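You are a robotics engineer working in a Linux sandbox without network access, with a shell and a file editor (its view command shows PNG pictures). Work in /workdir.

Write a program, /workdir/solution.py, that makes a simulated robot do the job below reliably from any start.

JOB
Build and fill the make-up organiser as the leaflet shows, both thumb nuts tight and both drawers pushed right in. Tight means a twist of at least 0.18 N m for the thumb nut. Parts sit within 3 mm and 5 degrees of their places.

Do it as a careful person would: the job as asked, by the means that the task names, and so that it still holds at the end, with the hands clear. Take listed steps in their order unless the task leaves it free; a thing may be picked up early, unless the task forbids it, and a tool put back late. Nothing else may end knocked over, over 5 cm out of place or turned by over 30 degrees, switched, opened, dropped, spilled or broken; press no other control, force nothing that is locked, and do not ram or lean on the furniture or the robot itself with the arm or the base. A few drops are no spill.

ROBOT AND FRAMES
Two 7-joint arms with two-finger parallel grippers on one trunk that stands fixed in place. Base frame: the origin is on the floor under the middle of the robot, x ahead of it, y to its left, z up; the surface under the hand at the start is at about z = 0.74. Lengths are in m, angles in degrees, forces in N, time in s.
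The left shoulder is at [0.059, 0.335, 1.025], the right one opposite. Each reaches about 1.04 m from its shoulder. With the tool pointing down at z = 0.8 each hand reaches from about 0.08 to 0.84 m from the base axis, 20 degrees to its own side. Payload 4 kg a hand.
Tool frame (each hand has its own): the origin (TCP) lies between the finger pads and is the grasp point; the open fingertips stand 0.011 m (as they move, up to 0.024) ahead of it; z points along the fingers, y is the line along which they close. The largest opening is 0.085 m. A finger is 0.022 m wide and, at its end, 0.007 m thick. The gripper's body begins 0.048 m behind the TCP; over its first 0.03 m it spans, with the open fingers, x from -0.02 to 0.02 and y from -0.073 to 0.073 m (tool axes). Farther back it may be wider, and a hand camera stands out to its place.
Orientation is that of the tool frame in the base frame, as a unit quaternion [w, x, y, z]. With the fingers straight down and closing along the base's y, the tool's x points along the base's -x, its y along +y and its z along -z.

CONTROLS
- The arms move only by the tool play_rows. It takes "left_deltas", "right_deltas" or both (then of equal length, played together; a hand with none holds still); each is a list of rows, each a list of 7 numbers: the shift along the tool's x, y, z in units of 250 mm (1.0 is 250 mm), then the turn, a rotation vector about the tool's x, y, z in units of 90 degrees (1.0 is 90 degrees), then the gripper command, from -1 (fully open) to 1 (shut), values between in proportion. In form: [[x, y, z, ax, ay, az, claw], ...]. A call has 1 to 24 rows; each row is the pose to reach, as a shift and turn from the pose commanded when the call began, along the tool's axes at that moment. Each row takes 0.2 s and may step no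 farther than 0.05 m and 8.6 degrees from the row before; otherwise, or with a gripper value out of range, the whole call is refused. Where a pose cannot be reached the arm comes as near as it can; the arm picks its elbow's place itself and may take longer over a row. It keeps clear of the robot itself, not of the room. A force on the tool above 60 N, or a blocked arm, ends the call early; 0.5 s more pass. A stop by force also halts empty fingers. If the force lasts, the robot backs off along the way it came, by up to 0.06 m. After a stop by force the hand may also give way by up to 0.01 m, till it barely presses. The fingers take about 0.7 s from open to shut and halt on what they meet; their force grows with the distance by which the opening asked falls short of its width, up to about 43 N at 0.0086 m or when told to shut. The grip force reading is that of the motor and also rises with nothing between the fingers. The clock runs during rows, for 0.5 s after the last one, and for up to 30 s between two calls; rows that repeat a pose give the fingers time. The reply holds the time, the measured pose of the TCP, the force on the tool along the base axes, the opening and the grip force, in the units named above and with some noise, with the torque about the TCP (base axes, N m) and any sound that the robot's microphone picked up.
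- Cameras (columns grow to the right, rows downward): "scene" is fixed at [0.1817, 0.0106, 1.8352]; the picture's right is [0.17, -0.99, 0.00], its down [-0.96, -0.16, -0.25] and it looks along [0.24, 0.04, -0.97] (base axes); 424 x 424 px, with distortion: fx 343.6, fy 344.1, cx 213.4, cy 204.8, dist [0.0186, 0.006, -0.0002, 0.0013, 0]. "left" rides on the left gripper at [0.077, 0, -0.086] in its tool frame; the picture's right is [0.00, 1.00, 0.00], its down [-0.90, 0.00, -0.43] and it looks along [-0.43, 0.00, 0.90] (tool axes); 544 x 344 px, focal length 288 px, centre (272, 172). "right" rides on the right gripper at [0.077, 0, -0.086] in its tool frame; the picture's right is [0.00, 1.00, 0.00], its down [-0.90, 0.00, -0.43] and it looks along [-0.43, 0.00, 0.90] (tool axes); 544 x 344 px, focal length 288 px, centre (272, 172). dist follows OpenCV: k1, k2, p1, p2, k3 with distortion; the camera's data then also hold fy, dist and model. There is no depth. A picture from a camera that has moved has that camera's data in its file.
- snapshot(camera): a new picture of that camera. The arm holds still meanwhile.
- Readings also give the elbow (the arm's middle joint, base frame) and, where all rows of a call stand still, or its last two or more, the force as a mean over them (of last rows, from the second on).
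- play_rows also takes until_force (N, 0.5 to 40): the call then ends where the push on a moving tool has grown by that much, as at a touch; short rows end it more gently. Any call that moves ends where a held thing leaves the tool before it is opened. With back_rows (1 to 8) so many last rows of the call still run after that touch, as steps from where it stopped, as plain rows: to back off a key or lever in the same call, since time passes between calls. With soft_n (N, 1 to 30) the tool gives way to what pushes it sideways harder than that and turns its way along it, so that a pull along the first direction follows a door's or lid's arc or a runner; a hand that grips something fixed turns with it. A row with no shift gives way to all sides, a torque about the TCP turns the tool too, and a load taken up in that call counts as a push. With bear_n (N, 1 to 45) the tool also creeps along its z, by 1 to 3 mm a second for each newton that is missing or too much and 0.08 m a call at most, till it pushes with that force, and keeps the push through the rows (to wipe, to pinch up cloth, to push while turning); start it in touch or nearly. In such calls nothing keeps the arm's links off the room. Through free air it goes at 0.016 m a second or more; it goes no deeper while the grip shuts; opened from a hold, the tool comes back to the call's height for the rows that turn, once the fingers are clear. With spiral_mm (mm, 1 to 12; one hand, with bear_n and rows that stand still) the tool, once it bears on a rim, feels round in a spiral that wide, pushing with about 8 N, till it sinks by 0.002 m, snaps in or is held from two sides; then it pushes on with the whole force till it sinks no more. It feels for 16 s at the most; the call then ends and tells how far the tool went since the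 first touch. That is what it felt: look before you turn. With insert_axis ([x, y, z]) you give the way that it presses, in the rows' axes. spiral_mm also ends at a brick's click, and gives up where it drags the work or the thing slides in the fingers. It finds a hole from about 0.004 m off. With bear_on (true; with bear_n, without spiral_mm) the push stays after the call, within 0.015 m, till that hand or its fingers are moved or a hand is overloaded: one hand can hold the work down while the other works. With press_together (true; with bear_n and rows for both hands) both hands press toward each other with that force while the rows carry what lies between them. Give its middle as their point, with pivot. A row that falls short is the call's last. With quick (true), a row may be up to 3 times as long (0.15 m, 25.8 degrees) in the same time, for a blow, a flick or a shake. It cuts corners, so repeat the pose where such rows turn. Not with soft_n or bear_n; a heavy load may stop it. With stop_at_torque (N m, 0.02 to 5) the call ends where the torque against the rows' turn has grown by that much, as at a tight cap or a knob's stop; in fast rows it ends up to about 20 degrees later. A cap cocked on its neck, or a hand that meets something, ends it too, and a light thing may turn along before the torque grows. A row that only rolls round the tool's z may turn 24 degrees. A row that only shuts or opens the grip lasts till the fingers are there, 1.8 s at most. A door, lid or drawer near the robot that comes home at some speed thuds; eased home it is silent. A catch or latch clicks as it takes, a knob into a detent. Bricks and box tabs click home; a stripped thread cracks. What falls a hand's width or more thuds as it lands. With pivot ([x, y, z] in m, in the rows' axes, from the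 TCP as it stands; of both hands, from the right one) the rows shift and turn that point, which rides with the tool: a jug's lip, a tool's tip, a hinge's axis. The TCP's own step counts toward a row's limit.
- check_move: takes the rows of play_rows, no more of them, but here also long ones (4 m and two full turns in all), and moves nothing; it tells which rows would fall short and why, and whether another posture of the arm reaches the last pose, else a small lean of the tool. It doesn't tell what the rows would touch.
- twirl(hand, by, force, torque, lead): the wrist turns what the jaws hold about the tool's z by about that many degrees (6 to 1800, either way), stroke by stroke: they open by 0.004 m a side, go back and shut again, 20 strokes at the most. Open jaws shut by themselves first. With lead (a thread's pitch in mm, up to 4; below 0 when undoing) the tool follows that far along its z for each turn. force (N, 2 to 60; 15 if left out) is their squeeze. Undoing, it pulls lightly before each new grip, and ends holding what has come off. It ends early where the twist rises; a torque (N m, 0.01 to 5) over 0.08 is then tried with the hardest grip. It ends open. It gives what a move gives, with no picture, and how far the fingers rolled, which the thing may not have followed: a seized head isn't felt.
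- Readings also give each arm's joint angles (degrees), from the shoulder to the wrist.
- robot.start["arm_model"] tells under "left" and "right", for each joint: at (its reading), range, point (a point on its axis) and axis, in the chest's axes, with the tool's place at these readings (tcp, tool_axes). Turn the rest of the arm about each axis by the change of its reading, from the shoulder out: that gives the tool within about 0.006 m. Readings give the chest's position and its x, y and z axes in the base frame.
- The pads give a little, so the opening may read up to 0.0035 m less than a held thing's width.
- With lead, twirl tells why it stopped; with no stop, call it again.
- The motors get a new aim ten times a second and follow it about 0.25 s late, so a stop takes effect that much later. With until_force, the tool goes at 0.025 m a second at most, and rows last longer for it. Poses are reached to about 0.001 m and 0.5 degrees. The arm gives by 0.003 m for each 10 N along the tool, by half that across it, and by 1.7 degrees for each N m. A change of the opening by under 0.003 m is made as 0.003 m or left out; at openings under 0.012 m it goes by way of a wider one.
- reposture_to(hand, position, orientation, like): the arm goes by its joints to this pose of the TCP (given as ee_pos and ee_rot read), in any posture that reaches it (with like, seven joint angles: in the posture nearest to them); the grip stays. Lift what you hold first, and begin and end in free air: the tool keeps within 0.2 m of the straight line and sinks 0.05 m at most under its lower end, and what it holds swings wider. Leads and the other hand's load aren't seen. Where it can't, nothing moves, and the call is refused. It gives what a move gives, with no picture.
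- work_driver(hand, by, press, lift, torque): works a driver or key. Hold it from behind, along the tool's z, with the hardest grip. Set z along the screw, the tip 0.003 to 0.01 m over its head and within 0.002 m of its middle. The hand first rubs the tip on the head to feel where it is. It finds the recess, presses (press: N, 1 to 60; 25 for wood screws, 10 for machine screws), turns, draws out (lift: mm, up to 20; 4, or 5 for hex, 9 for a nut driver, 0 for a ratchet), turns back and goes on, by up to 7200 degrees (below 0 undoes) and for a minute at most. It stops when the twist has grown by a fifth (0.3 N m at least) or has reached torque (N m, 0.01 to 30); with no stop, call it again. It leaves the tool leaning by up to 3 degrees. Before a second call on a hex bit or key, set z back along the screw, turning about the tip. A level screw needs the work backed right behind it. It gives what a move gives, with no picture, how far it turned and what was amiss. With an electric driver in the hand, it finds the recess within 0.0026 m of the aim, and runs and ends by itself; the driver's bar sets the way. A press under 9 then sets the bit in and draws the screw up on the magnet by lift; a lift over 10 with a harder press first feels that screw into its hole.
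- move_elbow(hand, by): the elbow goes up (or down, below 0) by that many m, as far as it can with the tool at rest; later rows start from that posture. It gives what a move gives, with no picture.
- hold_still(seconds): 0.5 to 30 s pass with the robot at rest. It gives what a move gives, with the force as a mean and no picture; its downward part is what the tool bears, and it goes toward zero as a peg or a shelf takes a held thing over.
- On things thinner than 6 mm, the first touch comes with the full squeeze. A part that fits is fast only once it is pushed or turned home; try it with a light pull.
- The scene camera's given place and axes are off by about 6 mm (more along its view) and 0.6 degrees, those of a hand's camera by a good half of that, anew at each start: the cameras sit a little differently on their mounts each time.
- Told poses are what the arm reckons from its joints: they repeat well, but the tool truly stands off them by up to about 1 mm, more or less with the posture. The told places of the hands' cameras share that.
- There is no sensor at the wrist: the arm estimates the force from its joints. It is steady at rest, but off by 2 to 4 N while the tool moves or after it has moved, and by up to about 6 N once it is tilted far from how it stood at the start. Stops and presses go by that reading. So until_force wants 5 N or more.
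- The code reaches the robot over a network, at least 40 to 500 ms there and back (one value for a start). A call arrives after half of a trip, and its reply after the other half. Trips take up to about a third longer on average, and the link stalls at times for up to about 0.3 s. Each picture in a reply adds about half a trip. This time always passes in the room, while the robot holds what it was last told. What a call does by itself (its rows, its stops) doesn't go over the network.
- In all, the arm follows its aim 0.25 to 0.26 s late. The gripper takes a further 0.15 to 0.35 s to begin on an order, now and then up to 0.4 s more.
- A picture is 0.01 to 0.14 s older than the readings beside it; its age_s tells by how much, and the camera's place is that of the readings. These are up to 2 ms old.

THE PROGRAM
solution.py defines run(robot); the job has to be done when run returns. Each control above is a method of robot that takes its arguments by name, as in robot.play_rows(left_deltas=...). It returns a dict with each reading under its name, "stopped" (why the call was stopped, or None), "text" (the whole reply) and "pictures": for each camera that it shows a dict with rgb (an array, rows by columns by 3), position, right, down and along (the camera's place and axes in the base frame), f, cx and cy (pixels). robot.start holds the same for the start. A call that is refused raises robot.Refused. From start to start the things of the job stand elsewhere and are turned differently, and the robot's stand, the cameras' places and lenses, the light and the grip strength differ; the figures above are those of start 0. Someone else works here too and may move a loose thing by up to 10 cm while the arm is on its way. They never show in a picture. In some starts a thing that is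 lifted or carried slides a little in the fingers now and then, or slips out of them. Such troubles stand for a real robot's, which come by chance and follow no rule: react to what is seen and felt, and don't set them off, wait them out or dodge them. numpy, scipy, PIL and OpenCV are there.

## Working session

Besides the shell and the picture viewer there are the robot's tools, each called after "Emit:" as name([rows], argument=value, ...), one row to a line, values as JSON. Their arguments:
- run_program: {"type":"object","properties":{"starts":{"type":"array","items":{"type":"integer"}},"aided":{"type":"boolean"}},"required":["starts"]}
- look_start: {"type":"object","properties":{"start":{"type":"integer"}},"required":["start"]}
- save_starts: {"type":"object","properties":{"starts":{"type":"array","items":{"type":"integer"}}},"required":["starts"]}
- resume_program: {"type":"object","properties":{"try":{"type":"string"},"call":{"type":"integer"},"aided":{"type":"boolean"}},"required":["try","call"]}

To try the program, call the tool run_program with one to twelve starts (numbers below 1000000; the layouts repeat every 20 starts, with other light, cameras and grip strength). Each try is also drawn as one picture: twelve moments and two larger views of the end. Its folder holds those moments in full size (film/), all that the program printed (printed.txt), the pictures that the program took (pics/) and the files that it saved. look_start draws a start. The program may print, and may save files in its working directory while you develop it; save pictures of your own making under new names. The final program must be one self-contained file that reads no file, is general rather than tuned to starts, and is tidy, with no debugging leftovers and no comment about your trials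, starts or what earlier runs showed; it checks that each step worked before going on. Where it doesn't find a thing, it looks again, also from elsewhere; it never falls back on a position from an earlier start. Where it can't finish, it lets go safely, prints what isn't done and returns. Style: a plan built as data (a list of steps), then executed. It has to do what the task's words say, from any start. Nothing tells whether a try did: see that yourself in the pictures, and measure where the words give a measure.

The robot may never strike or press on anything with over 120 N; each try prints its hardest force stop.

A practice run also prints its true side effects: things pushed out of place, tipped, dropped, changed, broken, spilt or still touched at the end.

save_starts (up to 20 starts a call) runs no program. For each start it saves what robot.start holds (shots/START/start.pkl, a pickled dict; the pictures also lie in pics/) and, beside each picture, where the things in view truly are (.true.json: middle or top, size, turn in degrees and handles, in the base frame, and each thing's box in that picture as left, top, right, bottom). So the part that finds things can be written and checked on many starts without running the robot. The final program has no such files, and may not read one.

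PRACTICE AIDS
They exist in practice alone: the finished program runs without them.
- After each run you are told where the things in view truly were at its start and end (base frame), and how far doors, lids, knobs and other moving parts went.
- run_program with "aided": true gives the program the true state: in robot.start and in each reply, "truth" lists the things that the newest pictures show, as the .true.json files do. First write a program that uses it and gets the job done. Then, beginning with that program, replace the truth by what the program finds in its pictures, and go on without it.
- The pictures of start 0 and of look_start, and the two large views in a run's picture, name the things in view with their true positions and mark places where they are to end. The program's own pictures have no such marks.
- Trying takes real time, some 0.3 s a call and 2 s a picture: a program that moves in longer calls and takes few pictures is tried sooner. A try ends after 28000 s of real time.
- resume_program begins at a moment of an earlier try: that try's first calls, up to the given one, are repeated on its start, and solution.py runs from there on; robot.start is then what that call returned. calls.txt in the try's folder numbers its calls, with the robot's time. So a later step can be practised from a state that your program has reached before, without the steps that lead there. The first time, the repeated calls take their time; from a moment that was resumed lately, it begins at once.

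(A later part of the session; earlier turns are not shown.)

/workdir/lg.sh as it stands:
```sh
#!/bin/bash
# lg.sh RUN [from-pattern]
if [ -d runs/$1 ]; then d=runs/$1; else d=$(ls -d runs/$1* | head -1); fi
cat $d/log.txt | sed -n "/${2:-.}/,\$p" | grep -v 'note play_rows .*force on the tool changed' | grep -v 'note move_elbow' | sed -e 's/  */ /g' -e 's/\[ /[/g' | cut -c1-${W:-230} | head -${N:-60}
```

```bash
cd /workdir; cat src/c_shapes.py; cat x8.py; cat mk.py; ls
```

```text
# ---------------------------------------------------------------- the parts (sizes in mm)

OUTLINE = 1000


class Shape:
    """A part as boxes that it fills, and as points on the edges that show in pictures.

    A line or ring on a rim also names the way in which the face beside it looks: seen from behind that, it is an
    outline. Marks are rings on a face, which don't show from behind.
    """

    def __init__(self, boxes, lines=(), rings=(), rods=(), marks=()):
        self.boxes = np.array(boxes, float).reshape(-1, 3, 2) * MM
        self.low, self.high = self.boxes[:, :, 0].min(0), self.boxes[:, :, 1].max(0)
        self.bounds = np.stack([self.low, self.high], 1)[None]
        self.corners = np.array(list(product(*self.bounds[0])))
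        self.middle, self.radius = (self.low + self.high) / 2, np.linalg.norm(self.high - self.low) / 2
        self.rods = list(rods)
        self.lines = list(lines)  #dbg
        points, tangents, groups = [np.zeros((0, 3))], [np.zeros((0, 3))], [np.zeros(0, int)]
        self.faces = np.zeros((OUTLINE, 3))
        for start, end, *face in lines:
            self.faces[len(groups)] = face or 0
            start, end = np.array(start, float), np.array(end, float)
            length = np.linalg.norm(end - start)
            count = int(np.clip(length / 2, 2, 12 + length / 8))
            along = np.linspace(1.4, length - 1.4, count) / length
            points.append(start + along[:, None] * (end - start))
            tangents.append(np.tile((end - start) / length, (count, 1)))
            groups.append(np.full(count, len(groups)))
        self.first_mark = 100 + 8 * (len(groups) + len(rings))
        for centre, axis, radius, *face in [*rings, *marks]:
            first, second = np.eye(3)[(axis + 1) % 3], np.eye(3)[(axis + 2) % 3]
            count = 4 * int(np.clip(radius, 3, 20))
            angle = (np.arange(count)[:, None] + 0.5) * 2 * np.pi / count
            points.append(centre + radius * (np.cos(angle) * first + np.sin(angle) * second))
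            tangents.append(np.cos(angle) * second - np.sin(angle) * first)
            groups.append(100 + 8 * len(groups) + np.arange(count) * 4 // count)
            self.faces[groups[-1]] = face or 0
        self.points = np.vstack(points) * MM
        self.tangents = np.vstack(tangents)
        self.groups = np.concatenate(groups)

    def edges(self, eye):
        """Edge points, their directions and the edge that each is on, with the rods' outlines from `eye`.

        A rod that only rounds off a corner names the quarter in which it shows.
        """
        outline = ((eye - self.points) * self.faces[self.groups]).sum(1) < 0
        shown = ~outline | (self.groups < self.first_mark)
        points, tangents, groups = [self.points[shown]], [self.tangents[shown]], [(self.groups + OUTLINE * outline)[shown]]
        for index, (start, end, radius, *quarter) in enumerate(self.rods):
            start, end = np.array(start) * MM, np.array(end) * MM
            axis = unit(end - start)
            toward = (eye - start) - (eye - start) @ axis * axis
            lean = radius * MM / max(np.linalg.norm(toward), 1e-6)
            if lean > 0.4:
                continue
            spine = start + np.linspace(0.12, 0.88, 8)[:, None] * (end - start)
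            for side in (-1, 1):
                out = lean * unit(toward) + side * np.sqrt(1 - lean ** 2) * np.cross(axis, unit(toward))
                if quarter and (out * quarter < 0).any():
                    continue
                points.append(spine + radius * MM * out)
                tangents.append(np.tile(axis, (8, 1)))
                groups.append(np.full(8, 2 * OUTLINE + 4 * index + side))
        return np.vstack(points), np.vstack(tangents), np.concatenate(groups)

    def surface(self, pitch=0.006):
        """Points all over the part's boxes."""
        clouds = []
        for box in self.boxes:
            axes = [np.linspace(low, high, max(2, int(np.ceil((high - low) / pitch)) + 1)) for low, high in box]
            cloud = np.stack(np.meshgrid(*axes), -1).reshape(-1, 3)
            clouds.append(cloud[((cloud == box[:, 0]) | (cloud == box[:, 1])).any(1)])
        return np.vstack(clouds)


def span(middle, width):
    return middle - width / 2, middle + width / 2


def loop(corners):
    return list(zip(corners, corners[1:] + corners[:1]))


def level_loop(x, y, width, depth, z, inset=0.0):
    """The four sides of a level rectangle, less `inset` at each rounded corner."""
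    (x0, x1), (y0, y1) = span(x, width), span(y, depth)
    return ([((x0 + inset, side, z), (x1 - inset, side, z)) for side in (y0, y1)]
            + [((side, y0 + inset, z), (side, y1 - inset, z)) for side in (x0, x1)])


def sheet(outline, axis, thickness):
    """The edges of a sheet that stands across `axis`, cut to an outline of (along, z) corners."""
    def place(corner, across):
        return (across, *corner) if axis == 0 else (corner[0], across, corner[1])
    faces = [[place(corner, side * thickness / 2) for corner in outline] for side in (-1, 1)]
    return loop(faces[0]) + loop(faces[1]) + list(zip(*faces))


def round_boxes(centre, axis, radius, extent, angles=(20, 45, 70)):
    """Boxes that fill most of a cylinder."""
    boxes = []
    for angle in np.radians(angles):
        box = [extent] * 3
        box[(axis + 1) % 3] = span(centre[(axis + 1) % 3], 2 * radius * np.cos(angle))
        box[(axis + 2) % 3] = span(centre[(axis + 2) % 3], 2 * radius * np.sin(angle))
        boxes.append(box)
    return boxes


SHEET = 5.0
WALL_X = (-129.0, -43.0, 43.0, 129.0)
TAB_Y = (-35.0, 30.0)
TAB_DEPTH = 7.0
DECK_Y = -31.0
DECK_Z = 40.0
DIVIDER_Y, MIRROR_Y = 8.0, 52.0
WALL_TOP = 75.0
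STUD_X, STUD_TOP = 152.0, 57.0
WELL_X = (-27.0, 0.0, 27.0)
BASE_TOP = 16.0
SLOT = (5.5, 20.5)
WELL, WELL_DEPTH = 19.4, 8.0
DRAWER = (79.0, 58.0, 38.0)
KNOB_Z, KNOB_LENGTH = 20.0, 15.0
CUP = (78.0, 36.0, 98.0)
CORNER = 5.0
LIPSTICK = (18.0, 18.0, 82.0)
NUT_RADIUS, NUT_HEIGHT = 13.0, 13.0


def base_shape():
    lines = level_loop(0, 0, 340, 140, 0)
    for x in WALL_X:
        for y in TAB_Y:
            lines += level_loop(x, y, *SLOT, 0)
    for x in WELL_X:
        lines += level_loop(x, DECK_Y, WELL, WELL, 0)
    boxes, rods = [[(-170, 170), (-70, 70), (-8, 0)]], []
    for x in (-STUD_X, STUD_X):
        boxes += round_boxes((x, DECK_Y, 0), 2, 8, (0, DECK_Z)) + [[span(x, 4), span(DECK_Y, 4), (DECK_Z, STUD_TOP)]]
        rods += [((x, DECK_Y, 4), (x, DECK_Y, DECK_Z), 7.8), ((x, DECK_Y, 46), (x, DECK_Y, STUD_TOP - 1), 2.9)]
    return Shape(boxes, lines, rods=rods)


def wall_shape():
    front, step, rear, low, top, notch = -60, -2, 62, DECK_Z, WALL_TOP, WALL_TOP / 2
    outline = [(front, 0)]
    for y in TAB_Y:
        outline += [(y - 10, 0), (y - 10, -TAB_DEPTH), (y + 10, -TAB_DEPTH), (y + 10, 0)]
    outline += [(rear, 0), (rear, top)]
    for y in (MIRROR_Y, DIVIDER_Y):
        outline += [(y + 2.85, top), (y + 2.85, notch), (y - 2.85, notch), (y - 2.85, top)]
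    outline += [(step, top), (step, low), (DECK_Y + 10, low), (DECK_Y + 10, low + 4.6),
                (DECK_Y - 10, low + 4.6), (DECK_Y - 10, low), (front, low)]
    pieces = [((front, rear), (0, notch)), ((front, step), (notch, low)), (span(DECK_Y, 20), (low, low + 4.6)),
              ((step, DIVIDER_Y - 3), (notch, top)), ((DIVIDER_Y + 3, MIRROR_Y - 3), (notch, top)),
              ((MIRROR_Y + 3, rear), (notch, top))] + [(span(y, 20), (-TAB_DEPTH, 0)) for y in TAB_Y]
    return Shape([[span(0, SHEET), y, z] for y, z in pieces], sheet(outline, 0, SHEET))


def panel_shape(disc):
    top, notch = WALL_TOP, WALL_TOP / 2
    outline, cuts = [(-142, top), (-142, 0)], [-142]
    for x in WALL_X:
        outline += [(x - 3, 0), (x - 3, notch), (x + 3, notch), (x + 3, 0)]
        cuts += [x - 3, x + 3]
    outline += [(142, 0), (142, top)]
    cuts += [142]
    across = span(0, SHEET)
    boxes = [[(-142, 142), across, (notch, top)]] + [[x, across, (0, notch)] for x in zip(cuts[::2], cuts[1::2])]
    lines = [(start, end, 0, start[1] + end[1], 0) for start, end in sheet(outline, 1, SHEET)]
    if not disc:
        return Shape(boxes, lines)
    boxes += round_boxes((0, 0, 123), 1, 55, across, range(12, 79, 11))
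    rims, glass = [((0, y, 123), 1, 55.0, 0, y, 0) for y in across], ((0, -3.8, 126), 1, 49.85, 0, -1, 0)
    return Shape(boxes, lines, rims, marks=[glass])


def deck_shape():
    lines = level_loop(0, 0, 336, 57, SHEET)
    for x in WALL_X:
        lines += level_loop(x, 0, *SLOT, SHEET)
    for x in WELL_X:
        lines += level_loop(x, 0, WELL, WELL, SHEET)
    for x in (-STUD_X, STUD_X):
        lines += level_loop(x, 0, 6.6, 6.6, SHEET)
    return Shape([[(-168, 168), (-28.5, 28.5), (0, SHEET)]], lines)


def tub_shape(size, side, knob):
    width, depth, height = size
    lines = [(start, end, *sign * unit(np.add(start, end) * (1, 1, 0))) for sign, less, inset in ((1, 0, 4), (-1, 2 * side, 3))
             for start, end in level_loop(0, 0, width - less, depth - less, height - 0.6, inset)]
    lines += level_loop(0, 0, width, depth, 0.6, 4)
    boxes = [[span(0, width - 3), span(0, depth - 3), (0, side)]]
    for sign in (-1, 1):
        boxes += [[span(sign * (width - side) / 2, side), span(0, depth - 2 * CORNER), (0, height)],
                  [span(0, width - 2 * CORNER), span(sign * (depth - side) / 2, side), (0, height)]]
    rods, rings = [], []
    for x, y in product((-1, 1), (-1, 1)):
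        boxes.append([span(x * (width / 2 - 3.6), 4), span(y * (depth / 2 - 3.6), 4), (0, height)])
        axis = (x * (width / 2 - CORNER), y * (depth / 2 - CORNER))
        rods.append(((*axis, 0), (*axis, height), CORNER, (x, y, 0)))
    if knob:
        ends = (-depth / 2 - KNOB_LENGTH, -depth / 2)
        boxes += round_boxes((0, 0, KNOB_Z), 1, 7, ends)
        rods.append(((0, ends[0], KNOB_Z), (0, ends[1], KNOB_Z), 7.3))
        rings.append(((0, ends[0], KNOB_Z), 1, 7.3))
    return Shape(boxes, lines, rings, rods)


def lipstick_shape():
    width, _, height = LIPSTICK
    sides = span(0, width - 0.3)
    lines = [line for z in (height - 0.25, 0.25) for line in level_loop(0, 0, width - 0.5, width - 0.5, z, 1)]
    lines += [((x, y, 0), (x, y, height)) for x, y in product(sides, sides)]
    return Shape([[span(0, width - 0.6), span(0, width - 0.6), (0, height)]], lines)


def nut_shape():
    """A knurled disc with a collar below it."""
    rims = (NUT_HEIGHT, NUT_RADIUS), (NUT_HEIGHT, 3.2), (4, NUT_RADIUS), (0, 7), (0, 3.6)
    rings = [((0, 0, z), 2, radius) for z, radius in rims]
    return Shape(round_boxes((0, 0, 0), 2, NUT_RADIUS, (4, NUT_HEIGHT)) + round_boxes((0, 0, 0), 2, 7, (0, 4)), rings=rings)


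def rack_shape(axis, size, slots):
    """A plate with a pair of rails for each sheet that stands across `axis`."""
    boxes = [[span(0, size[0]), span(0, size[1]), (0, 8)]]
    for place in slots:
        for side in (-1, 1):
            boxes.append([span(0, size[0]), span(0, size[1]), (8, 25)])
            boxes[-1][axis] = span(place + side * 6, 5)
    return Shape(boxes)


def leaflet_shape():
    """The board, with the prop behind it in steps."""
    boxes = [[(-211, 211), (y, y + 43), (0.53 * y, 325 - 1.34 * y)] for y in (0, 43, 86, 129)]
    corners = [(-210, 0, 320), (-210, 0, 0), (210, 0, 0), (210, 0, 320)]
    return Shape(boxes, list(zip(corners, corners[1:])))


def fingertip(gap):
    """How far (m) the fingertips stand ahead of the TCP at this opening."""
    return 0.0243 - 0.05715 + np.sqrt(0.05715 ** 2 - (gap / 2 - 0.0057) ** 2)


@lru_cache(None)
def gripper_shape(millimetres, camera=True):
    """The hand at this opening; without the camera's housing, as that camera sees it."""
    half, tip = millimetres / 2, fingertip(millimetres * MM) / MM
    boxes = [[(-20, 20), (-40, 40), (-80, -48)], [(-40, 40), (-45, 45), (-310, -78)], [(-57, -30), (-17, 17), (-119, -81)],
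             [(30, 84), (-44, 44), (-167, -136)]] + [[(36, 100), (-14, 14), (-126, -81)]] * camera
    for side in (-1, 1):
        for x, y, z in (((-11, 11), (half, half + 7.5), (tip - 38, tip)),
                        ((-8, 8), (half + 7, half + 14), (tip - 38, tip - 7)),
                        ((-14, 14), (half + 1, half + 25), (tip - 60, tip - 37)),
                        ((-20, 20), (max(half - 16, 3), half + 16), (-75, tip - 40)),
                        ((-14, 14), (half + 20, half / 2 + 53), (-80, tip - 47))):
            boxes.append([x, sorted((side * y[0], side * y[1])), z])
    return Shape(boxes)


RACKED_WALLS, RACKED_PANELS = (-63.0, -21.0, 21.0, 63.0), (22.0, -22.0)
SHAPES = {"base": base_shape(), "wall": wall_shape(), "mirror": panel_shape(True), "divider": panel_shape(False),
          "deck": deck_shape(), "nut": nut_shape(), "drawer": tub_shape(DRAWER, 2.5, True),
          "cup": tub_shape(CUP, 2.5, False), "lipstick": lipstick_shape(), "leaflet": leaflet_shape(),
          "wall rack": rack_shape(0, (168, 112), RACKED_WALLS), "panel rack": rack_shape(1, (202, 82), RACKED_PANELS),
          "deck rest": Shape([[(-86, 86), (-7, 7), (0, 8)]] + [[span(x, 13), (-23, 23), (0, 11)] for x in (-86, 86)]),
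          "unknown": Shape([[(150, 1100), (-900, 900), (0, 300)]])}
TUBS = {"drawer": DRAWER, "cup": CUP}
REVERSIBLE = ("nut", "mirror", *TUBS)
FRAME_PARTS = ("wall", "mirror", "divider", "deck")
STANDERS = ("nut", "drawer", "cup", "lipstick")
PARTS = FRAME_PARTS + STANDERS
COLOUR_OF = {"base": "pine", "wall": "white", "mirror": "pink", "divider": "pink", "deck": "cherry", "nut": "gold",
             "drawer": "green", "cup": "purple", "leaflet": "white", "wall rack": "oak", "panel rack": "oak"}


class Thing:
    """A part and its pose: in the robot's base frame, or in the frame of the hand or thing that holds it."""

    def __init__(self, kind, pose, colour=None, holder=None):
        self.kind, self.pose, self.holder = kind, pose, holder
        self.colour = colour or COLOUR_OF.get(kind)
        self.shape = SHAPES[kind]

    def placed(self, tools=None):
        if self.holder is None:
            return self.pose
        return (tools[self.holder] if self.holder in HANDS else self.holder.placed(tools)) @ self.pose

    def pivot(self):
        """The frame, in the holder's axes, in which the pose may be off: at the TCP, else at the thing."""
        return np.eye(4) if self.holder in HANDS else shift(*self.pose[:3, 3])

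EFFORT = 30
def script(job):
    job.recover()
    last = globals().get('pick_step', lambda job: job.left_of(PLAN)[0])(job)
    try: job.carry_out([s for s in PLAN if s.name in job.seated] + [last]); print('done', last.name)
    except Trouble as e: log('!! FAILED', e); print(last.name, repr(e))
    job.stand_down()
def pick_step(job):
    t = job.doubted[0] if job.doubted else job.strays[-1]
    return next(s for s in job.left_of(PLAN) if s.takes(t))
"""mk.py [experiment.py] [resume=TRY:CALL]  -> solution.py (dev build); mk.py final -> final build"""
import sys,glob,pickle,base64,zlib,re
src=''.join(open(f).read() for f in sorted(glob.glob('/workdir/src/*.py')))
args=sys.argv[1:]
if args==['final']:
    out='\n'.join(l for l in src.split('\n') if not l.rstrip().endswith('#dbg'))
    out=re.sub(r'\n{3,}(?=    )','\n\n',out)
else:
    out=src+open('/workdir/exp_lib.py').read()
    state=[]
    for a in args:
        if a.startswith('resume='):
            run,call=a[7:].split(':'); S=pickle.load(open(sorted(glob.glob(f'/workdir/runs/{run}*'),key=len)[0]+'/states.pkl','rb'))
            state.append(S[int(call)]); state[-1]['call']=int(call); print('resume at',state[-1]['tag'])
    out+='STATE = %r\n'%(base64.b64encode(zlib.compress(pickle.dumps(state))).decode())
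    out+=open('/workdir/exp_main.py').read()
    for a in args:
        if a.endswith('.py'): out+=open(a).read()
open('/workdir/solution.py','w').write(out); compile(out,'solution.py','exec')
__pycache__
dev_kin.py
devlib.py
dry.py
dump.py
e1.py
e2.py
e3.py
ed.py
ends.py
ends2.py
ev.sh
exp_lib.py
exp_main.py
lg.sh
lint.py
mk.py
mkdrop.py
mont.py
mv.py
mv2.py
off.py
pics
pp.py
rect.py
runs
shots
solution.py
src
start0
summ.py
t1.py
t10.py
t100.py
t101.py
t102.py
t103.py
t104.py
t105.py
t106.py
t107.py
t11.py
t12.py
t13.py
t14.py
t15.py
t16.py
t17.py
t18.py
t19.py
t2.py
t20.py
t21.py
t22.py
t23.py
t24.py
t25.py
t26.py
t27.py
t28.py
t29.py
t3.py
t30.py
t31.py
t32.py
t33.py
t34.py
t35.py
t36.py
t37.py
t38.py
t39.py
t4.py
t40.py
t41.py
t42.py
t43.py
t44.py
t45.py
t46.py
t47.py
t48.py
t49.py
t5.py
t50.py
t51.py
t52.py
t53.py
t54.py
t55.py
t56.py
t57.py
t58.py
t59.py
t6.py
t60.py
t61.py
t62.py
t63.py
t64.py
t65.py
t66.py
t67.py
t68.py
t69.py
t7.py
t70.py
t71.py
t72.py
t73.py
t74.py
t75.py
t76.py
t77.py
t78.py
t8.py
t80.py
t81.py
t82.py
t83.py
t84.py
t85.py
t9.py
t90.py
t91.py
t92.py
t93.py
t94.py
t95.py
t96.py
t97.py
t98.py
t99.py
tmp
tr.sh
vw.py
x1.py
x2.py
x3.py
x4.py
x5.py
x6.py
x7.py
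x8.py
```

```bash
cd /workdir; cat t106.py; cat t107.py; cat src/e_rig.py
```

```text
import glob,re
for d in sorted(glob.glob('/workdir/runs/0[12][0-9]_*')+glob.glob('/workdir/runs/03[01]_*')):
    try: L=open(d+'/log.txt').read().split('\n')
    except: continue
    if not any('found base' in l for l in L): continue
    out=[]
    for i,l in enumerate(L):
        m=re.search(r'grasp (\w+) deck err.*gap ([\d.e-]+) (\d+) \[(.*)\]',l)
        if m:
            v=[float(x) for x in m.group(4).split()]
            out.append(f'G{m.group(1)[0]} x{v[0]:.0f} z{v[2]:.0f} r({v[3]:.0f},{v[4]:.0f},{v[5]:.0f}) gap{float(m.group(2))*1000:.1f}')
        m=re.search(r'measure deck (\d) ([\d.]+) held \[(.*)\] ([\d.e-]+)',l)
        if m:
            v=[float(x) for x in m.group(3).split()]; out.append(f'{v[4]:.1f}')
        if '!! trouble' in l and out and ('deck' in l or 'left the' in l): out.append('T:'+l.split('trouble')[1][1:45])
        if 'let go deck' in l: break
    if out: print(d[14:],' '.join(out)[:260])
import glob,re
rows=[]
for d in sorted(glob.glob('/workdir/runs/0[12][0-9]_*')+glob.glob('/workdir/runs/03[015]_*')):
    try: L=open(d+'/log.txt').read().split('\n'); C={int(l.split()[0]):l for l in open(d+'/calls.log')}
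    except: continue
    for i,l in enumerate(L):
        m=re.search(r'(\d+)\| +grasp (\w+) deck err \[(.*?)\].*gap ([\d.e-]+) (\d+) \[(.*)\]',l)
        if m:
            c=int(m.group(1)); F=[re.search(r'F\[(.*?)\] M\[(.*?)\] g([\d.]+)/([\d.]+)',C[k]) for k in (c+1,c+2) if k in C]
            ms=[float(re.search(r'held \[(.*)\]',x).group(1).split()[4]) for x in L[i:i+16] if 'measure deck' in x][:3]
            if len(F)==2 and all(F): rows.append((float(F[1].group(4)),d[14:],m.group(2)[0],'err',[round(float(x),1) for x in m.group(3).split()[:3]],F[1].group(3),'M',F[1].group(2),ms))
            break
rows.sort()
for r in rows[:14]+rows[len(rows)//2:len(rows)//2+2]+rows[-3:]: print(*r)
print(len(rows))
print('--- pitched')
for r in rows:
    if r[-1] and max(map(abs,r[-1]))>2: print(*r)


# ---------------------------------------------------------------- moving the robot

SHORT = "it fell short"
LANDING = spread(0.35, 0.35, 0.35, 0.2, 0.2, 0.2)
AIM_DRIFT = spread(0.1, 0.1, 0.1, 0.03, 0.03, 0.03)


class Trouble(Exception):
    """A step didn't go as it should."""


class Rig:
    """The robot's newest readings, its arms and the calibration of the hand cameras."""

    def __init__(self, robot):
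        self.robot = robot
        self.readings = robot.start
        self.mounts = {hand: CAMERA_MOUNT.copy() for hand in HANDS}
        self.arms = {hand: Arm(self, hand) for hand in HANDS}

    def call(self, control, **arguments):
        try:
            self.readings = getattr(self.robot, control)(**arguments)
        except self.robot.Refused as refusal:
            raise Trouble(f"{control} was refused: {refusal}")
        called(self, control, arguments)  #dbg
        return self.readings

    def tools(self):
        return {hand: arm.pose() for hand, arm in self.arms.items()}

    def gaps(self):
        return {hand: arm.gap() for hand, arm in self.arms.items()}

    def look(self, *hands):
        """Pictures of these hands' cameras, once the arms are at rest."""
        self.call("hold_still", seconds=0.5)
        pictures = {hand: self.robot.snapshot(camera=hand)["pictures"][hand] for hand in hands}
        tools = self.tools()
        for hand, picture in pictures.items():
            axes = Rotation.from_matrix(np.array([picture["right"], picture["down"], picture["along"]]).T)
            tools[hand] = frame(picture["position"], axes.as_matrix()) @ inv(CAMERA_MOUNT)
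            self.arms[hand].note_pictured(tools[hand])
        pictured([View(pictures[hand], hand, tools, self.gaps(), self.mounts) for hand in hands])  #dbg
        return [View(pictures[hand], hand, tools, self.gaps(), self.mounts) for hand in hands]


class Arm:
    """One arm. Poses are those of the TCP, in the frame in which its camera's places are told.

    Rows count from the pose last commanded, which the robot doesn't tell. `aim` is an estimate of it,
    and `doubt` its covariance; each landing in free air improves it.
    """

    def __init__(self, rig, hand):
        self.rig, self.hand = rig, hand
        self.offset = np.zeros(3)
        self.claw = -1.0
        self.aim_anew()

    def reading(self, name):
        return self.rig.readings[f"{self.hand}_{name}"]

    def told(self):
        w, x, y, z = self.reading("ee_rot")
        return frame(self.reading("ee_pos"), Rotation.from_quat([x, y, z, w]).as_matrix())

    def pose(self):
        return shift(*self.offset) @ self.told()

    def aimed(self):
        return shift(*self.offset) @ self.aim

    def gap(self):
        return self.reading("finger_gap")

    def wound_up(self):
        """Whether the upper arm has rolled so far that the shoulder may run into its stop."""
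        return abs(self.reading("joint angles")[2]) > 95

    def note_pictured(self, tool):
        self.offset = tool[:3, 3] - self.told()[:3, 3]

    def aim_anew(self):
        self.aim, self.doubt = self.told(), np.diag(spread(2, 2, 2, 0.5, 0.5, 0.5) ** 2)

    def aim_at(self, pose):
        back = inv(pose) @ self.aim
        carry = np.kron(np.eye(2), back[:3, :3])
        carry[:3, 3:] = np.cross(back[:3, 3], back[:3, :3].T).T
        self.aim, self.doubt = pose, carry @ self.doubt @ carry.T + np.diag(AIM_DRIFT ** 2)

    def note_landed(self):
        gain = self.doubt @ inv(self.doubt + np.diag(LANDING ** 2))
        self.aim = self.aim @ from_vector(gain @ to_vector(inv(self.aim) @ self.told()))
        self.doubt = self.doubt - gain @ self.doubt

    def play(self, poses, free=True, **options):
        """Play poses as rows; `free` says that the last one is in free air. Gives why it was stopped, if it was."""
        while len(poses):
            rows, poses = shift(*-self.offset) @ np.array(poses[:20]), poses[20:]
            steps = [to_vector(inv(self.aim) @ pose) for pose in rows]
            deltas = [[float(value) for value in (*step[:3] / 0.25, *step[3:] / (np.pi / 2), self.claw)] for step in steps]
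            stopped = self.rig.call("play_rows", **{self.hand + "_deltas": deltas}, **options)["stopped"]
            self.aim_at(rows[-1])
            distance, angle = apart(self.aim, self.told())
            if stopped or free and (distance > 0.004 or angle > 2):
                if not stopped: log("   short", self.hand, md(inv(self.aim) @ self.told()), self.reading("joint angles"))  #dbg
                self.aim_anew()
                return stopped or SHORT
        if free:
            self.note_landed()
        return None

    def follow(self, poses, **options):
        """Play poses through free air. Tells whether the arm got to the last one."""
        stopped = self.play(poses, **options)
        if stopped not in (None, SHORT):
            raise Trouble(f"the {self.hand} arm was stopped: {stopped}")
        return stopped is None

    def go(self, target):
        """Go slowly and straight to a pose close by, with nothing to be met on the way."""
        if not any(self.follow(between(self.aimed(), target, 0.01), until_force=20) for _ in range(3)):
            raise Trouble(f"the {self.hand} arm didn't get where it should")

    def feel(self, target, force=5, pace=0.003):
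        """Go straight to a pose, or till the push has grown by `force`. Tells whether something was met."""
        return self.play(between(self.aimed(), target, pace), free=False, until_force=force) is not None

    def spiral(self, force, width):
        """Push down with this force and feel round for an opening; the tool stays where that takes it."""
        down = [float(value) for value in -self.aim[2, :3]]
        self.play([self.aimed()] * 3, free=False, bear_n=force, insert_axis=down, spiral_mm=width)
        self.aim_anew()

    def twirl(self, degrees, **options):
        """Turn what the jaws hold, stroke by stroke. Gives why it stopped, if it did."""
        stopped = self.rig.call("twirl", hand=self.hand, by=degrees, **options)["stopped"]
        self.claw = 1 - 2 * self.gap() / OPENING
        self.aim_anew()
        return stopped

    def raise_elbow(self):
        self.rig.call("move_elbow", hand=self.hand, by=0.3)
        self.aim_anew()

    def swing(self, target, joints):
        """Go to a pose by the joints, ending in the posture nearest to `joints`."""
        told = shift(*-self.offset) @ target
        x, y, z, w = Rotation.from_matrix(told[:3, :3]).as_quat()
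        stopped = self.rig.call("reposture_to", hand=self.hand, position=told[:3, 3].tolist(),
                                orientation=[float(w), float(x), float(y), float(z)], like=joints)["stopped"]
        self.aim_anew()
        if stopped:
            raise Trouble(f"the {self.hand} arm didn't get where it should: {stopped}")

    def jaws(self, gap):
        claw = float(np.clip(1 - 2 * gap / OPENING, -1, 1))
        if claw != self.claw:
            self.claw = claw
            self.play([self.aimed()], free=False)
```

```bash
cd /workdir; python t107.py | cut -c1-200; N=40 W=200 ./lg.sh 035_start105 "deck" | head -50
```

```text
20.4 035_start105 l err [0.4, -0.2, -0.3] 0.0569 M 0.39, 0.16, -0.14 [7.54, -41.14]
21.5 031_start76 l err [0.6, -0.3, 0.4] 0.0568 M 0.12, 0.04, 0.0 [-0.34, 6.5, 11.44]
21.5 035_start50 l err [-0.3, -0.3, 0.6] 0.0568 M 0.01, 0.25, 0.04 [7.15, -37.57, 14.7]
22.0 030_start11 l err [-0.5, 0.2, 0.2] 0.0568 M -0.08, -0.27, -0.32 [-0.09]
24.3 035_start106 l err [0.2, 0.4, 0.5] 0.057 M 0.17, -0.04, 0.1 [0.29, 0.18, 0.28]
26.4 031_start74 l err [-0.7, -0.3, 0.1] 0.0568 M -0.33, 0.41, -0.02 [0.41, 0.22, 0.35]
26.5 031_start83 l err [-0.1, -0.4, 0.3] 0.0567 M -0.11, 0.22, -0.12 [-0.01, 0.11, 0.11]
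27.3 029_start12 l err [0.4, -0.5, 0.1] 0.0567 M -0.08, 0.12, -0.17 [0.39, 0.07, 0.1]
27.4 035_start52 l err [0.1, 0.1, 0.3] 0.0569 M -0.33, 0.12, 0.0 [0.32, 0.26, 0.44]
27.7 031_start75 r err [-0.7, -0.1, 0.1] 0.0569 M -0.28, 0.19, 0.01 [-0.18, 0.09, 0.08]
28.0 035_start119 l err [0.0, -0.6, 0.2] 0.057 M -0.07, 0.08, -0.27 [-0.38, -0.24, -0.29]
28.2 030_start9 l err [-0.2, 0.4, 0.6] 0.057 M -0.12, 0.05, -0.02 [0.08, 0.32, 4.64]
28.3 035_start118 l err [-0.8, -0.4, 0.5] 0.0568 M 0.07, 0.29, -0.28 [0.15, 0.03, 0.07]
29.5 030_start16 l err [0.3, -0.3, -0.3] 0.0568 M 0.05, -0.13, 0.07 [0.24, 0.12, 0.18]
32.2 035_start112 l err [-0.4, 0.1, 0.9] 0.0568 M -0.03, 0.04, -0.04 [0.09, 5.06, 5.19]
33.0 031_start79 l err [0.5, -0.1, 0.3] 0.0569 M -0.24, -0.12, 0.16 [0.01, 0.1, 0.1]
42.0 030_start0 l err [-0.4, -0.1, 0.8] 0.0568 M -0.04, -0.03, -0.07 [-0.08, -0.01, -0.06]
42.8 030_start19 l err [-0.6, -0.4, 0.4] 0.0568 M 0.4, 0.25, -0.24 [0.12, -0.02, -0.02]
43.8 030_start18 l err [0.3, -0.0, 0.2] 0.0567 M 0.17, 0.23, 0.13 [0.29, 0.19, 0.29]
37
--- pitched
20.4 035_start105 l err [0.4, -0.2, -0.3] 0.0569 M 0.39, 0.16, -0.14 [7.54, -41.14]
21.5 031_start76 l err [0.6, -0.3, 0.4] 0.0568 M 0.12, 0.04, 0.0 [-0.34, 6.5, 11.44]
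21.5 035_start50 l err [-0.3, -0.3, 0.6] 0.0568 M 0.01, 0.25, 0.04 [7.15, -37.57, 14.7]
28.2 030_start9 l err [-0.2, 0.4, 0.6] 0.057 M -0.12, 0.05, -0.02 [0.08, 0.32, 4.64]
32.2 035_start112 l err [-0.4, 0.1, 0.9] 0.0568 M -0.03, 0.04, -0.04 [0.09, 5.06, 5.19]
53| found deck cherry [0.76 0.99]
53| found leaflet white [0.61 0.96]
53| found panel rack oak [0.48 0.91]
53| found wall rack oak [0.41 0.88]
53| found cup purple [0.71 0.87]
53| found cup purple [0.71 0.94]
53| found drawer green [0.65 0.91]
53| knob 4.2
53| found drawer green [0.56 0.88]
53| knob 1.7
53| found lipstick red [0.46 0.93]
53| found lipstick orange [0.47 0.89]
53| found nut gold [0.65 0.98]
53| found nut gold [0.64 0.97]
53| found lipstick black [0.52 0.89]
78| mounts [array([2.19, 1.73, -1.85, 0. , -0.07, -0.14]), array([-0.05, -2.97, 4.24, 0.11, -0.36, 0.05])]
78| base pine [649.08 169.47 755.98 0. 0. -68.42]
78| deck cherry [450.63 186.27 750.94 0.01 0.01 -94.98]
78| deck rest None [450.83 186.06 739.98 0. 0. -94.99]
78| leaflet white [820.56 215.24 740.06 -21.27 23.09 -92.64]
78| panel rack oak [657.51 -80.17 740. -0. -0. 176.08]
78| mirror pink [656.01 -102.12 748. -0. -0. 176.08]
78| divider pink [659.02 -58.22 748. -0. -0. 176.08]
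78| wall rack oak [624.31 523.42 740. 0. 0. -86.83]
78| wall white [623.33 586.46 755. 0. 0. -86.83]
78| wall white [625.65 544.53 755. 0. 0. -86.83]
78| wall white [627.97 502.59 755. 0. 0. -86.83]
78| wall white [630.29 460.66 755. 0. 0. -86.83]
78| cup purple [721.33 -319.96 740.03 -0. -0. 37.15]
78| cup purple [817.7 -221.61 740.05 -0. -0. -62.93]
78| drawer green [512.33 460.41 740.04 -0.01 -0. -86.85]
78| drawer green [481. 571.95 739.98 -0. 0. -92.45]
78| lipstick red [427.94 -180.06 740. -0. 0. 179.82]
78| lipstick orange [669.04 -186.18 740.01 0. -0.01 75.19]
78| nut gold [471.56 -243.12 739.98 -0. 0. 141.3 ]
78| nut gold [587.29 -191.52 739.98 -0. -0. 146.78]
78| lipstick black [520.96 -199.01 739.98 0.01 -0.01 -151.73]
78| == checkpoint wall 1 clock 199.2 real 295
82| refit wall 0.97 [1.17 -1.85 -0.04 -0.08 -0.21 0.23]
86| refit wall 0.91 [-0.03 0.82 0.01 -0. 0.06 -0.25]
```

```bash
cd /workdir; cat exp_main.py; cat exp_lib.py; cat dry.py; cat devlib.py
```

```text
def make_job(robot):
    state = pickle.loads(zlib.decompress(base64.b64decode(STATE)))
    state = min(state, key=lambda s: sum(np.linalg.norm(s['arms'][h][1][:3, 3] - robot.start[h + '_ee_pos']) for h in HANDS)) if state else None
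    if state: robot.start.update(state['model'])
    DEV['model'] = {k: robot.start[k] for k in ('arm_model', 'chest position')}
    job = DEV['job'] = Job(robot)
    if state:
        DEV['calls'] = state['call']
        job.things += [Thing(k, p, c) for k, c, p, h in state['things']]
        for t, (k, c, p, h) in zip(job.things, state['things']): t.holder = job.things[h] if isinstance(h, int) else h
        job.base = job.things[0]; job.planner.level = job.base.pose[2, 3] - .016; job.rig.mounts.update(state['mounts'])
        for h, (o, aim, claw) in state['arms'].items(): a = job.arms[h]; a.offset, a.aim, a.claw = o, aim, claw
        e = state['extra']; job.planner.area = e['area']; job.seated = {k: Fitting(job, 'left', p, job.things[i], inv(at(*p.seat)) @ job.things[i].pose) for k, i in e['seated'].items() for p in PLAN if p.name == k}; job.strays = [job.things[i] for i in e.get('strays', []) if i is not None]
        if 'doubted' in e: job.holds = {h: Hold(Grip(*g), p) for h, (g, p, s) in e['holds'].items()}; job.doubted = [job.things[i] for i in e['doubted']]
        if e.get('fitting'):
            h, n, i, sym, cams = e['fitting']; job.fitting = Fitting(job, h, next(s for s in PLAN if s.name == n), job.things[i], sym); job.fitting.cameras = cams
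        job.origins = {job.things[i]: p for i, p in e.get('origins', {}).items() if i is not None}
    return job
def script(job):
    globals().get('prepare', id)(job)
    job.recover()
    if job.base is None: job.survey(STOCK)
    try:
        job.carry_out(PLAN)
        checkpoint(job, 'end')
    except Trouble as e:
        log(traceback.format_exc()); print(job.left_of(PLAN)[0].name, repr(e))
    job.stand_down()
def run(robot):
    job = make_job(robot)
    try: script(job)
    except Exception as e:
        log(traceback.format_exc()); print(repr(e))
    save()


import pickle, time, zlib, base64, traceback
np.set_printoptions(suppress=True, linewidth=200, precision=2)
DEV = dict(calls=0, shots=[], job=None, log=[], t0=time.time(), states={})
def log(*a):
    line = ' '.join(str(x) for x in a); DEV['log'].append(line)
    with open('log.txt', 'a') as f: f.write('%d| %s\n' % (DEV['calls'], line))
def md(T):
    v = to_vector(T); return np.round(np.r_[v[:3] * 1000, np.degrees(v[3:])], 2)
def called(rig, control, arguments):
    DEV['calls'] += 1; r = rig.readings
    notes = [l for l in r['text'].split('\n') if l.strip() and not l.startswith(('left_', 'right_', 'chest', 'clock', 'left joints', 'right joints'))]
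    h = arguments.get('hand') or ('left' if 'left_deltas' in arguments else 'right' if 'right_deltas' in arguments else None)
    with open('calls.log', 'a') as f:
        f.write('%d %.1f %s %s %s' % (DEV['calls'], r['clock'], control, h, {k: (len(v) if 'deltas' in k else v) for k, v in arguments.items() if k not in ('hand', 'position', 'orientation', 'like')}))
        if h: f.write(' p%s F%s M%s g%s/%s q%s' % (np.round(np.array(r[h + '_ee_pos']) * 1000, 1).tolist(), r[h + '_ft_force'], r[h + '_wrist_torque'], r[h + '_finger_gap'], r[h + '_finger_force'], [round(q) for q in r[h + '_joint angles']]))
        f.write(' %s %s\n' % (r['stopped'] or '', notes or ''))
    if notes and not all('touch' in n or 'commanded pose lies' in n for n in notes): log('   note', control, h, r['stopped'], notes)
def frozen(things):
    return [(t.kind, t.colour, t.pose.copy(), things.index(t.holder) if isinstance(t.holder, Thing) else t.holder) for t in things]
def pictured(views):
    for v in views:
        DEV['calls'] += 1
        DEV['shots'].append(dict(rgb=v.rgb.astype(np.uint8), f=v.focal, cx=v.centre[0] + .5, cy=v.centre[1] + .5, hand=v.hand, tools=v.tools, gaps=v.gaps, call=DEV['calls'], mounts=dict(v.mounts), things=frozen(DEV['job'].things) if DEV['job'] else [], tag=''))
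def checkpoint(job, tag):
    DEV['states'][DEV['calls']] = dict(tag=tag, things=frozen(job.things), mounts=dict(job.rig.mounts), arms={h: (a.offset, a.aim, a.claw) for h, a in job.rig.arms.items()}, model=DEV['model'], extra=job.memory())
    log('== checkpoint', tag, 'clock', job.rig.readings['clock'], 'real %.0f' % (time.time() - DEV['t0']))
def save():
    pickle.dump(DEV['shots'], open('shots.pkl', 'wb')); pickle.dump(DEV['states'], open('states.pkl', 'wb'))
"""dry.py N...  kinematic dry run of the plan on layout N (tmp/worldN.pkl);  dry.py RUN:CALL from a checkpoint"""
import glob,pickle,sys,time,traceback
for f in sorted(glob.glob('/workdir/src/*.py')): exec(compile(open(f).read(),f,'exec'),globals())
np.set_printoptions(precision=2,suppress=True,linewidth=180)
DEV={}; VERB='-v' in sys.argv; OUT=[]
def log(*a):
    if a[0]=='!! trouble' and OUT[-1:]!=['[%s]'%a[1]]: OUT.append('[%s]'%a[1])
    if VERB: print(*a)
def md(T): v=to_vector(T); return np.round(np.r_[v[:3]*1000,np.degrees(v[3:])],1)
def called(*a): pass
def pictured(*a): pass
def checkpoint(job,tag): log('==',tag)
def fit(freedom,*a,**k): return {t:1.0 for t in freedom}
def locate(*a,**k): return 1,1
def seems_gone(*a): return False
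def has_left(*a): return False
def in_sight(*a): return True
def relocate(*a): return True
def way_round_votes(*a): return 1
def face_knob(*a): pass
EFFORT=25
class Fake:
    class Refused(Exception): pass
    def __init__(s,model,tools):
        s.model=model; s.tools=dict(tools); s.gap={h:.085 for h in HANDS}; s.width={h:0 for h in HANDS}; s.kin={h:Kinematics(model,h) for h in HANDS}; s.rows=0
        s.start={**model,**s.read()}
    def read(s):
        r={'stopped':None,'text':'','clock':s.rows*.2}
        for h in HANDS:
            T=s.tools[h]; x,y,z,w=Rotation.from_matrix(T[:3,:3]).as_quat(); j=s.kin[h].solve(T[None])
            r.update({h+'_ee_pos':T[:3,3].copy(),h+'_ee_rot':[w,x,y,z],h+'_finger_gap':s.gap[h],h+'_joint angles':s.kin[h].as_read(j[0]),h+'_elbow':s.kin[h].bones(j)[0][0],h+'_ft_force':[0,0,0],h+'_wrist_torque':[0,0,0],h+'_finger_force':0})
        return r
    def play_rows(s,**k):
        for h in HANDS:
            if h+'_deltas' in k:
                R=np.array(k[h+'_deltas']); s.rows+=len(R)+3
                P=[np.eye(4)]+[from_vector(np.r_[r[:3]*.25,r[3:6]*np.pi/2]) for r in R]
                for a,b in zip(P,P[1:]):
                    d,an=apart(a,b)
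                    if d>.05 or an>8.6 and not (d<.005 and an<24): raise s.Refused('step %.3f %.1f'%(d,an))
                s.tools[h]=s.tools[h]@P[-1]; s.gap[h]=max((1-R[-1,6])/2*.085, s.width[h])
        return s.read()
    def hold_still(s,**k): s.rows+=3; return s.read()
    def move_elbow(s,**k): return s.read()
    def twirl(s,hand,**k): s.gap[hand]=.035; return {**s.read(),'stopped':'torque asked'}
    def snapshot(s,camera):
        C=s.tools[camera]@CAMERA_MOUNT; s.rows+=2
        return {'pictures':{camera:dict(rgb=np.zeros((8,8,3)),f=288,cx=272,cy=172,position=C[:3,3],right=C[:3,0],down=C[:3,1],along=C[:3,2])}}
def note(x): OUT.append(x); log('##',x)
def spy(cls,name,fn):
    old=getattr(cls,name)
    def new(self,*a,**k):
        return fn(old,self,*a,**k)
    setattr(cls,name,new)
def _grasp(old,self,hand,thing,grip,*a,**k):
    self.rig.robot.width[hand]=grip.width*MM; note(hand[0].upper()+thing.kind[:2]); return old(self,hand,thing,grip,*a,**k)
def _watch(old,self,*a,**k):
    r=old(self,*a,**k)
    if not r: note('(blind)')
    return r
spy(Job,'release',lambda old,self,hand,*a:(old(self,hand,*a),self.rig.robot.width.update({hand:0}))[0]); spy(Job,'grasp',_grasp); spy(Job,'watch',_watch)
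spy(Job,'hand_over',lambda old,self,*a:(note('(over)'),old(self,*a))[1]); spy(Job,'set_down',lambda old,self,*a:(note('(down)'),old(self,*a))[1])
if os.path.exists('/workdir/dry_patch.py') if (os:=__import__('os')) else 0: exec(open('/workdir/dry_patch.py').read())
MODEL=pickle.load(open('/workdir/shots/0/start.pkl','rb')); MODEL={k:MODEL[k] for k in ('arm_model','chest position')}
def from_state(run,call):
    st=pickle.load(open(sorted(glob.glob(f'/workdir/runs/{run}*'),key=len)[0]+'/states.pkl','rb'))[int(call)]
    job=Job(Fake(st['model'],{h:shift(*o)@aim for h,(o,aim,c) in st['arms'].items()}))
    job.things+=[Thing(k,p,c) for k,c,p,h in st['things']]
    for t,(k,c,p,h) in zip(job.things,st['things']): t.holder=job.things[h] if isinstance(h,int) else h
    job.base=job.things[0]; job.planner.level=job.base.pose[2,3]-.016; e=st['extra']; job.holds={h:Hold(Grip(*g),p) for h,(g,p,s) in e['holds'].items()} if 'doubted' in e else {}; job.planner.area=e['area']; job.seated={k:Fitting(job,'left',p,job.things[i],inv(at(*p.seat))@job.things[i].pose) for k,i in e['seated'].items() for p in PLAN if p.name==k}; job.origins={t:t.placed(job.rig.tools()) for t in job.things}
    for h in HANDS:
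        if job.load(h): job.rig.robot.width[h]=job.rig.robot.gap[h]=job.holds[h].grip.width*MM; job.arms[h].claw=1
    job.rig.call('hold_still'); return job
def from_layout(n):
    job=Job(Fake(MODEL,{h:overhead(.42,.58*(1 if h=='left' else -1)) for h in HANDS})); rack=None
    for k,c,p in pickle.load(open(f'/workdir/tmp/world{n}.pkl','rb')):
        if k not in('wall','mirror','divider'): d=TABLE+rests_of(k)[0][2,3]-p[2,3]
        p=shift(z=d)@p; t=Thing(k,p,c); job.things.append(t)
        if 'rack' in k: rack=t
        if k in('wall','mirror','divider'): t.holder,t.pose=rack,inv(rack.pose)@p
        if k=='deck': job.things.append(Thing('deck rest',p@shift(z=-.011)))
    job.base=job.things[0]; job.planner.level=job.base.pose[2,3]-.016; job.planner.area=cv2.convexHull(np.array([t.placed()[:2,3] for t in job.things],np.float32)); return job
if __name__=='__main__':
    for a in sys.argv[1:]:
        if a[0]=='-': continue
        job=from_state(*a.split(':')) if ':' in a else from_layout(int(a)); OUT.clear(); t0=time.time()
        for step in PLAN:
            if step.name in job.seated: continue
            try: job.carry_out([step])
            except Trouble as e:
                note('!!%s'%(step.name))
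                if VERB: traceback.print_exc()
                t=next((t for t in job.things if t.holder in HANDS),None) or next(t for t in job.things if t.kind==step.kind and t.holder is not job.base and step.colour in (None,t.colour))
                t.holder,t.pose=job.base,at(*step.seat); job.seated[step.name]=Fitting(job,'left',step,t,np.eye(4))
                for h in HANDS: job.rig.robot.tools[h]=job.arms[h].aim=overhead(.42,.58*(1 if h=='left' else -1))
                job.rig.call('hold_still')
        print(a,' '.join(OUT),'%.0fs/%.0fs'%(time.time()-t0,job.rig.robot.rows*.2),flush=True)
import glob,pickle,sys,time
from PIL import Image
for f in sorted(glob.glob('/workdir/src/*.py')): exec(compile(open(f).read(),f,'exec'),globals())
np.set_printoptions(precision=3,suppress=True,linewidth=180)
def quat_R(q): return Rotation.from_quat([q[1],q[2],q[3],q[0]]).as_matrix()
def load(run): return pickle.load(open(sorted(glob.glob(f'/workdir/runs/{run}*'),key=len)[0]+'/shots.pkl','rb'))
def camT(p):
    return frame(p['position'],Rotation.from_matrix(np.array([p['right'],p['down'],p['along']]).T).as_matrix())
def toolT(r,h): return frame(r[h+'_ee_pos'],quat_R(r[h+'_ee_rot']))
def told_mounts(S):
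    M={}
    for h in HANDS:
        v=[to_vector(inv(CAMERA_MOUNT)@inv(toolT(s['read'],h))@camT(s)) for s in S if s['hand']==h]
        if v: M[h]=CAMERA_MOUNT@from_vector(np.mean(v,0))
    return M
def mkviews(S,M,mounts):
    V=[]
    for s in S:
        h=s['hand']
        if h+'_ee_pos' in s['read']:
            tools={k:toolT(s['read'],k) for k in HANDS}; gaps={k:s['read'][k+'_finger_gap'] for k in HANDS}
        else:
            tools={k:shift(0,0,3) for k in HANDS}; gaps={k:0.085 for k in HANDS}
        tools[h]=camT(s)@inv(M[h]); V.append(View(s,h,tools,gaps,mounts))
    return V
def mmdeg(T): v=to_vector(T); return np.r_[v[:3]*1000,np.degrees(v[3:])]
def draw(view,things,scene=(),z=3,crop=True,found=True):
    im=cv2.resize(view.rgb.astype(np.uint8),None,fx=z,fy=z,interpolation=cv2.INTER_CUBIC); allp=[]
    for t in things:
        s=Sighting(t,view,list(scene)+[o for o in things if o not in scene])
        if not len(s.points): continue
        s.search(2); m=s.misses(); allp.append(s.pixels)
        for p,a,e,st in zip(s.pixels,s.along,m,s.strength):
            c=(0,255,0) if st>0 and abs(e)<0.5 else (255,255,0) if st>0 and abs(e)<1 else (255,0,0)
            p0=((p-a*0.7+.5)*z-.5)*16;p1=((p+a*0.7+.5)*z-.5)*16
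            cv2.line(im,tuple(int(x) for x in p0),tuple(int(x) for x in p1),c,1,cv2.LINE_AA,4)
    if crop and allp:
        P=np.vstack(allp); lo=np.maximum(P.min(0)-15,0).astype(int)*z; hi=(P.max(0)+15).astype(int)*z
        im=im[lo[1]:hi[1],lo[0]:hi[0]]
    return im[::-1,::-1]
def sheet_out(ims,out='/workdir/tmp/m.png',W=1700):
    x=y=0;rh=0;pos=[]
    for i in ims:
        if x+i.shape[1]>W and x>0: x=0;y+=rh+4;rh=0
        pos.append((x,y));x+=i.shape[1]+4;rh=max(rh,i.shape[0])
    C=Image.new('RGB',(W,y+rh))
    for i,p in zip(ims,pos): C.paste(Image.fromarray(np.ascontiguousarray(i)),p)
    C.save(out)
def views2(S,mounts): return [View(s,s['hand'],s['tools'],s['gaps'],mounts) for s in S]
def per_line(thing,views,scene=(),radius=2,only=None,minn=8):
    acc={}
    for v in views:
        s=Sighting(thing,v,list(scene))
        if not len(s.points): continue
        s.search(radius); m=s.misses(); J=s.slopes(s.relative)[:,:3]
        for g,j,e,st in zip(s.groups,J,m,s.strength):
            if st>0.5: acc.setdefault(g,[]).append(np.r_[j*MM,e])
    out={}
    for g in sorted(acc):
        a=np.array(acc[g])
        if len(a)<minn: continue
        w=np.ones(len(a))
        for k in range(8):
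            x=np.linalg.solve((a[:,:3]*w[:,None]).T@a[:,:3]+np.eye(3)*0.02*len(a),(a[:,:3]*w[:,None]).T@a[:,3]); r=a[:,3]-a[:,:3]@x; w=1/(1+(r/0.5)**2)
        ln=thing.shape.lines[g%1000-1] if g<2000 and g%1000-1<len(thing.shape.lines) else g
        out[g]=(ln,x,len(a),np.median(np.abs(r)))
    return out
def report(out):
    for g,(ln,x,n,r) in out.items():
        print(g,(str(np.round(ln[0],1))+str(np.round(ln[1],1))).replace(' ',',').replace(',,',',').replace(',,',',') if not np.isscalar(ln) else '',np.round(x,2),n,'%.2f'%r)
def survey(n):
    d=f'/workdir/runs/{"009" if n<10 else "010"}_start{n}'
    S=pickle.load(open(d+'/shots.pkl','rb')); T=pickle.load(open(d+'/truth.pkl','rb'))
    return views2(S,{h:CAMERA_MOUNT.copy() for h in HANDS}),T
KIND={'organiser base':'base','stepped wall panel':'wall','mirror panel':'mirror','slotted divider':'divider','deck board':'deck','small drawer':'drawer','brush cup':'cup','lipstick':'lipstick','thumb nut':'nut'}
def truth_things(T):
    out=[]
    for t in T:
        k=KIND[t['name']]; x,y,_=t['centre']; z={'base':.756,'wall':.755,'mirror':.748,'divider':.748,'deck':.751}.get(k,.74)
        P=flat(x,y-.0012,z,t['yaw'])@shift(0,{'wall':-.001,'drawer':.0075}.get(k,0))
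        if not any(o.kind==k and apart(o.pose,P)[0]<.004 for o in out): out.append(Thing(k,P))
    return out
def md(T): return np.round(mmdeg(T),2)
def world(s):
    th=[Thing(k,p,c) for k,c,p,h in s['things']]
    for t,(k,c,p,h) in zip(th,s['things']): t.holder=th[h] if isinstance(h,int) else h
    return th
def log(*a): pass
```

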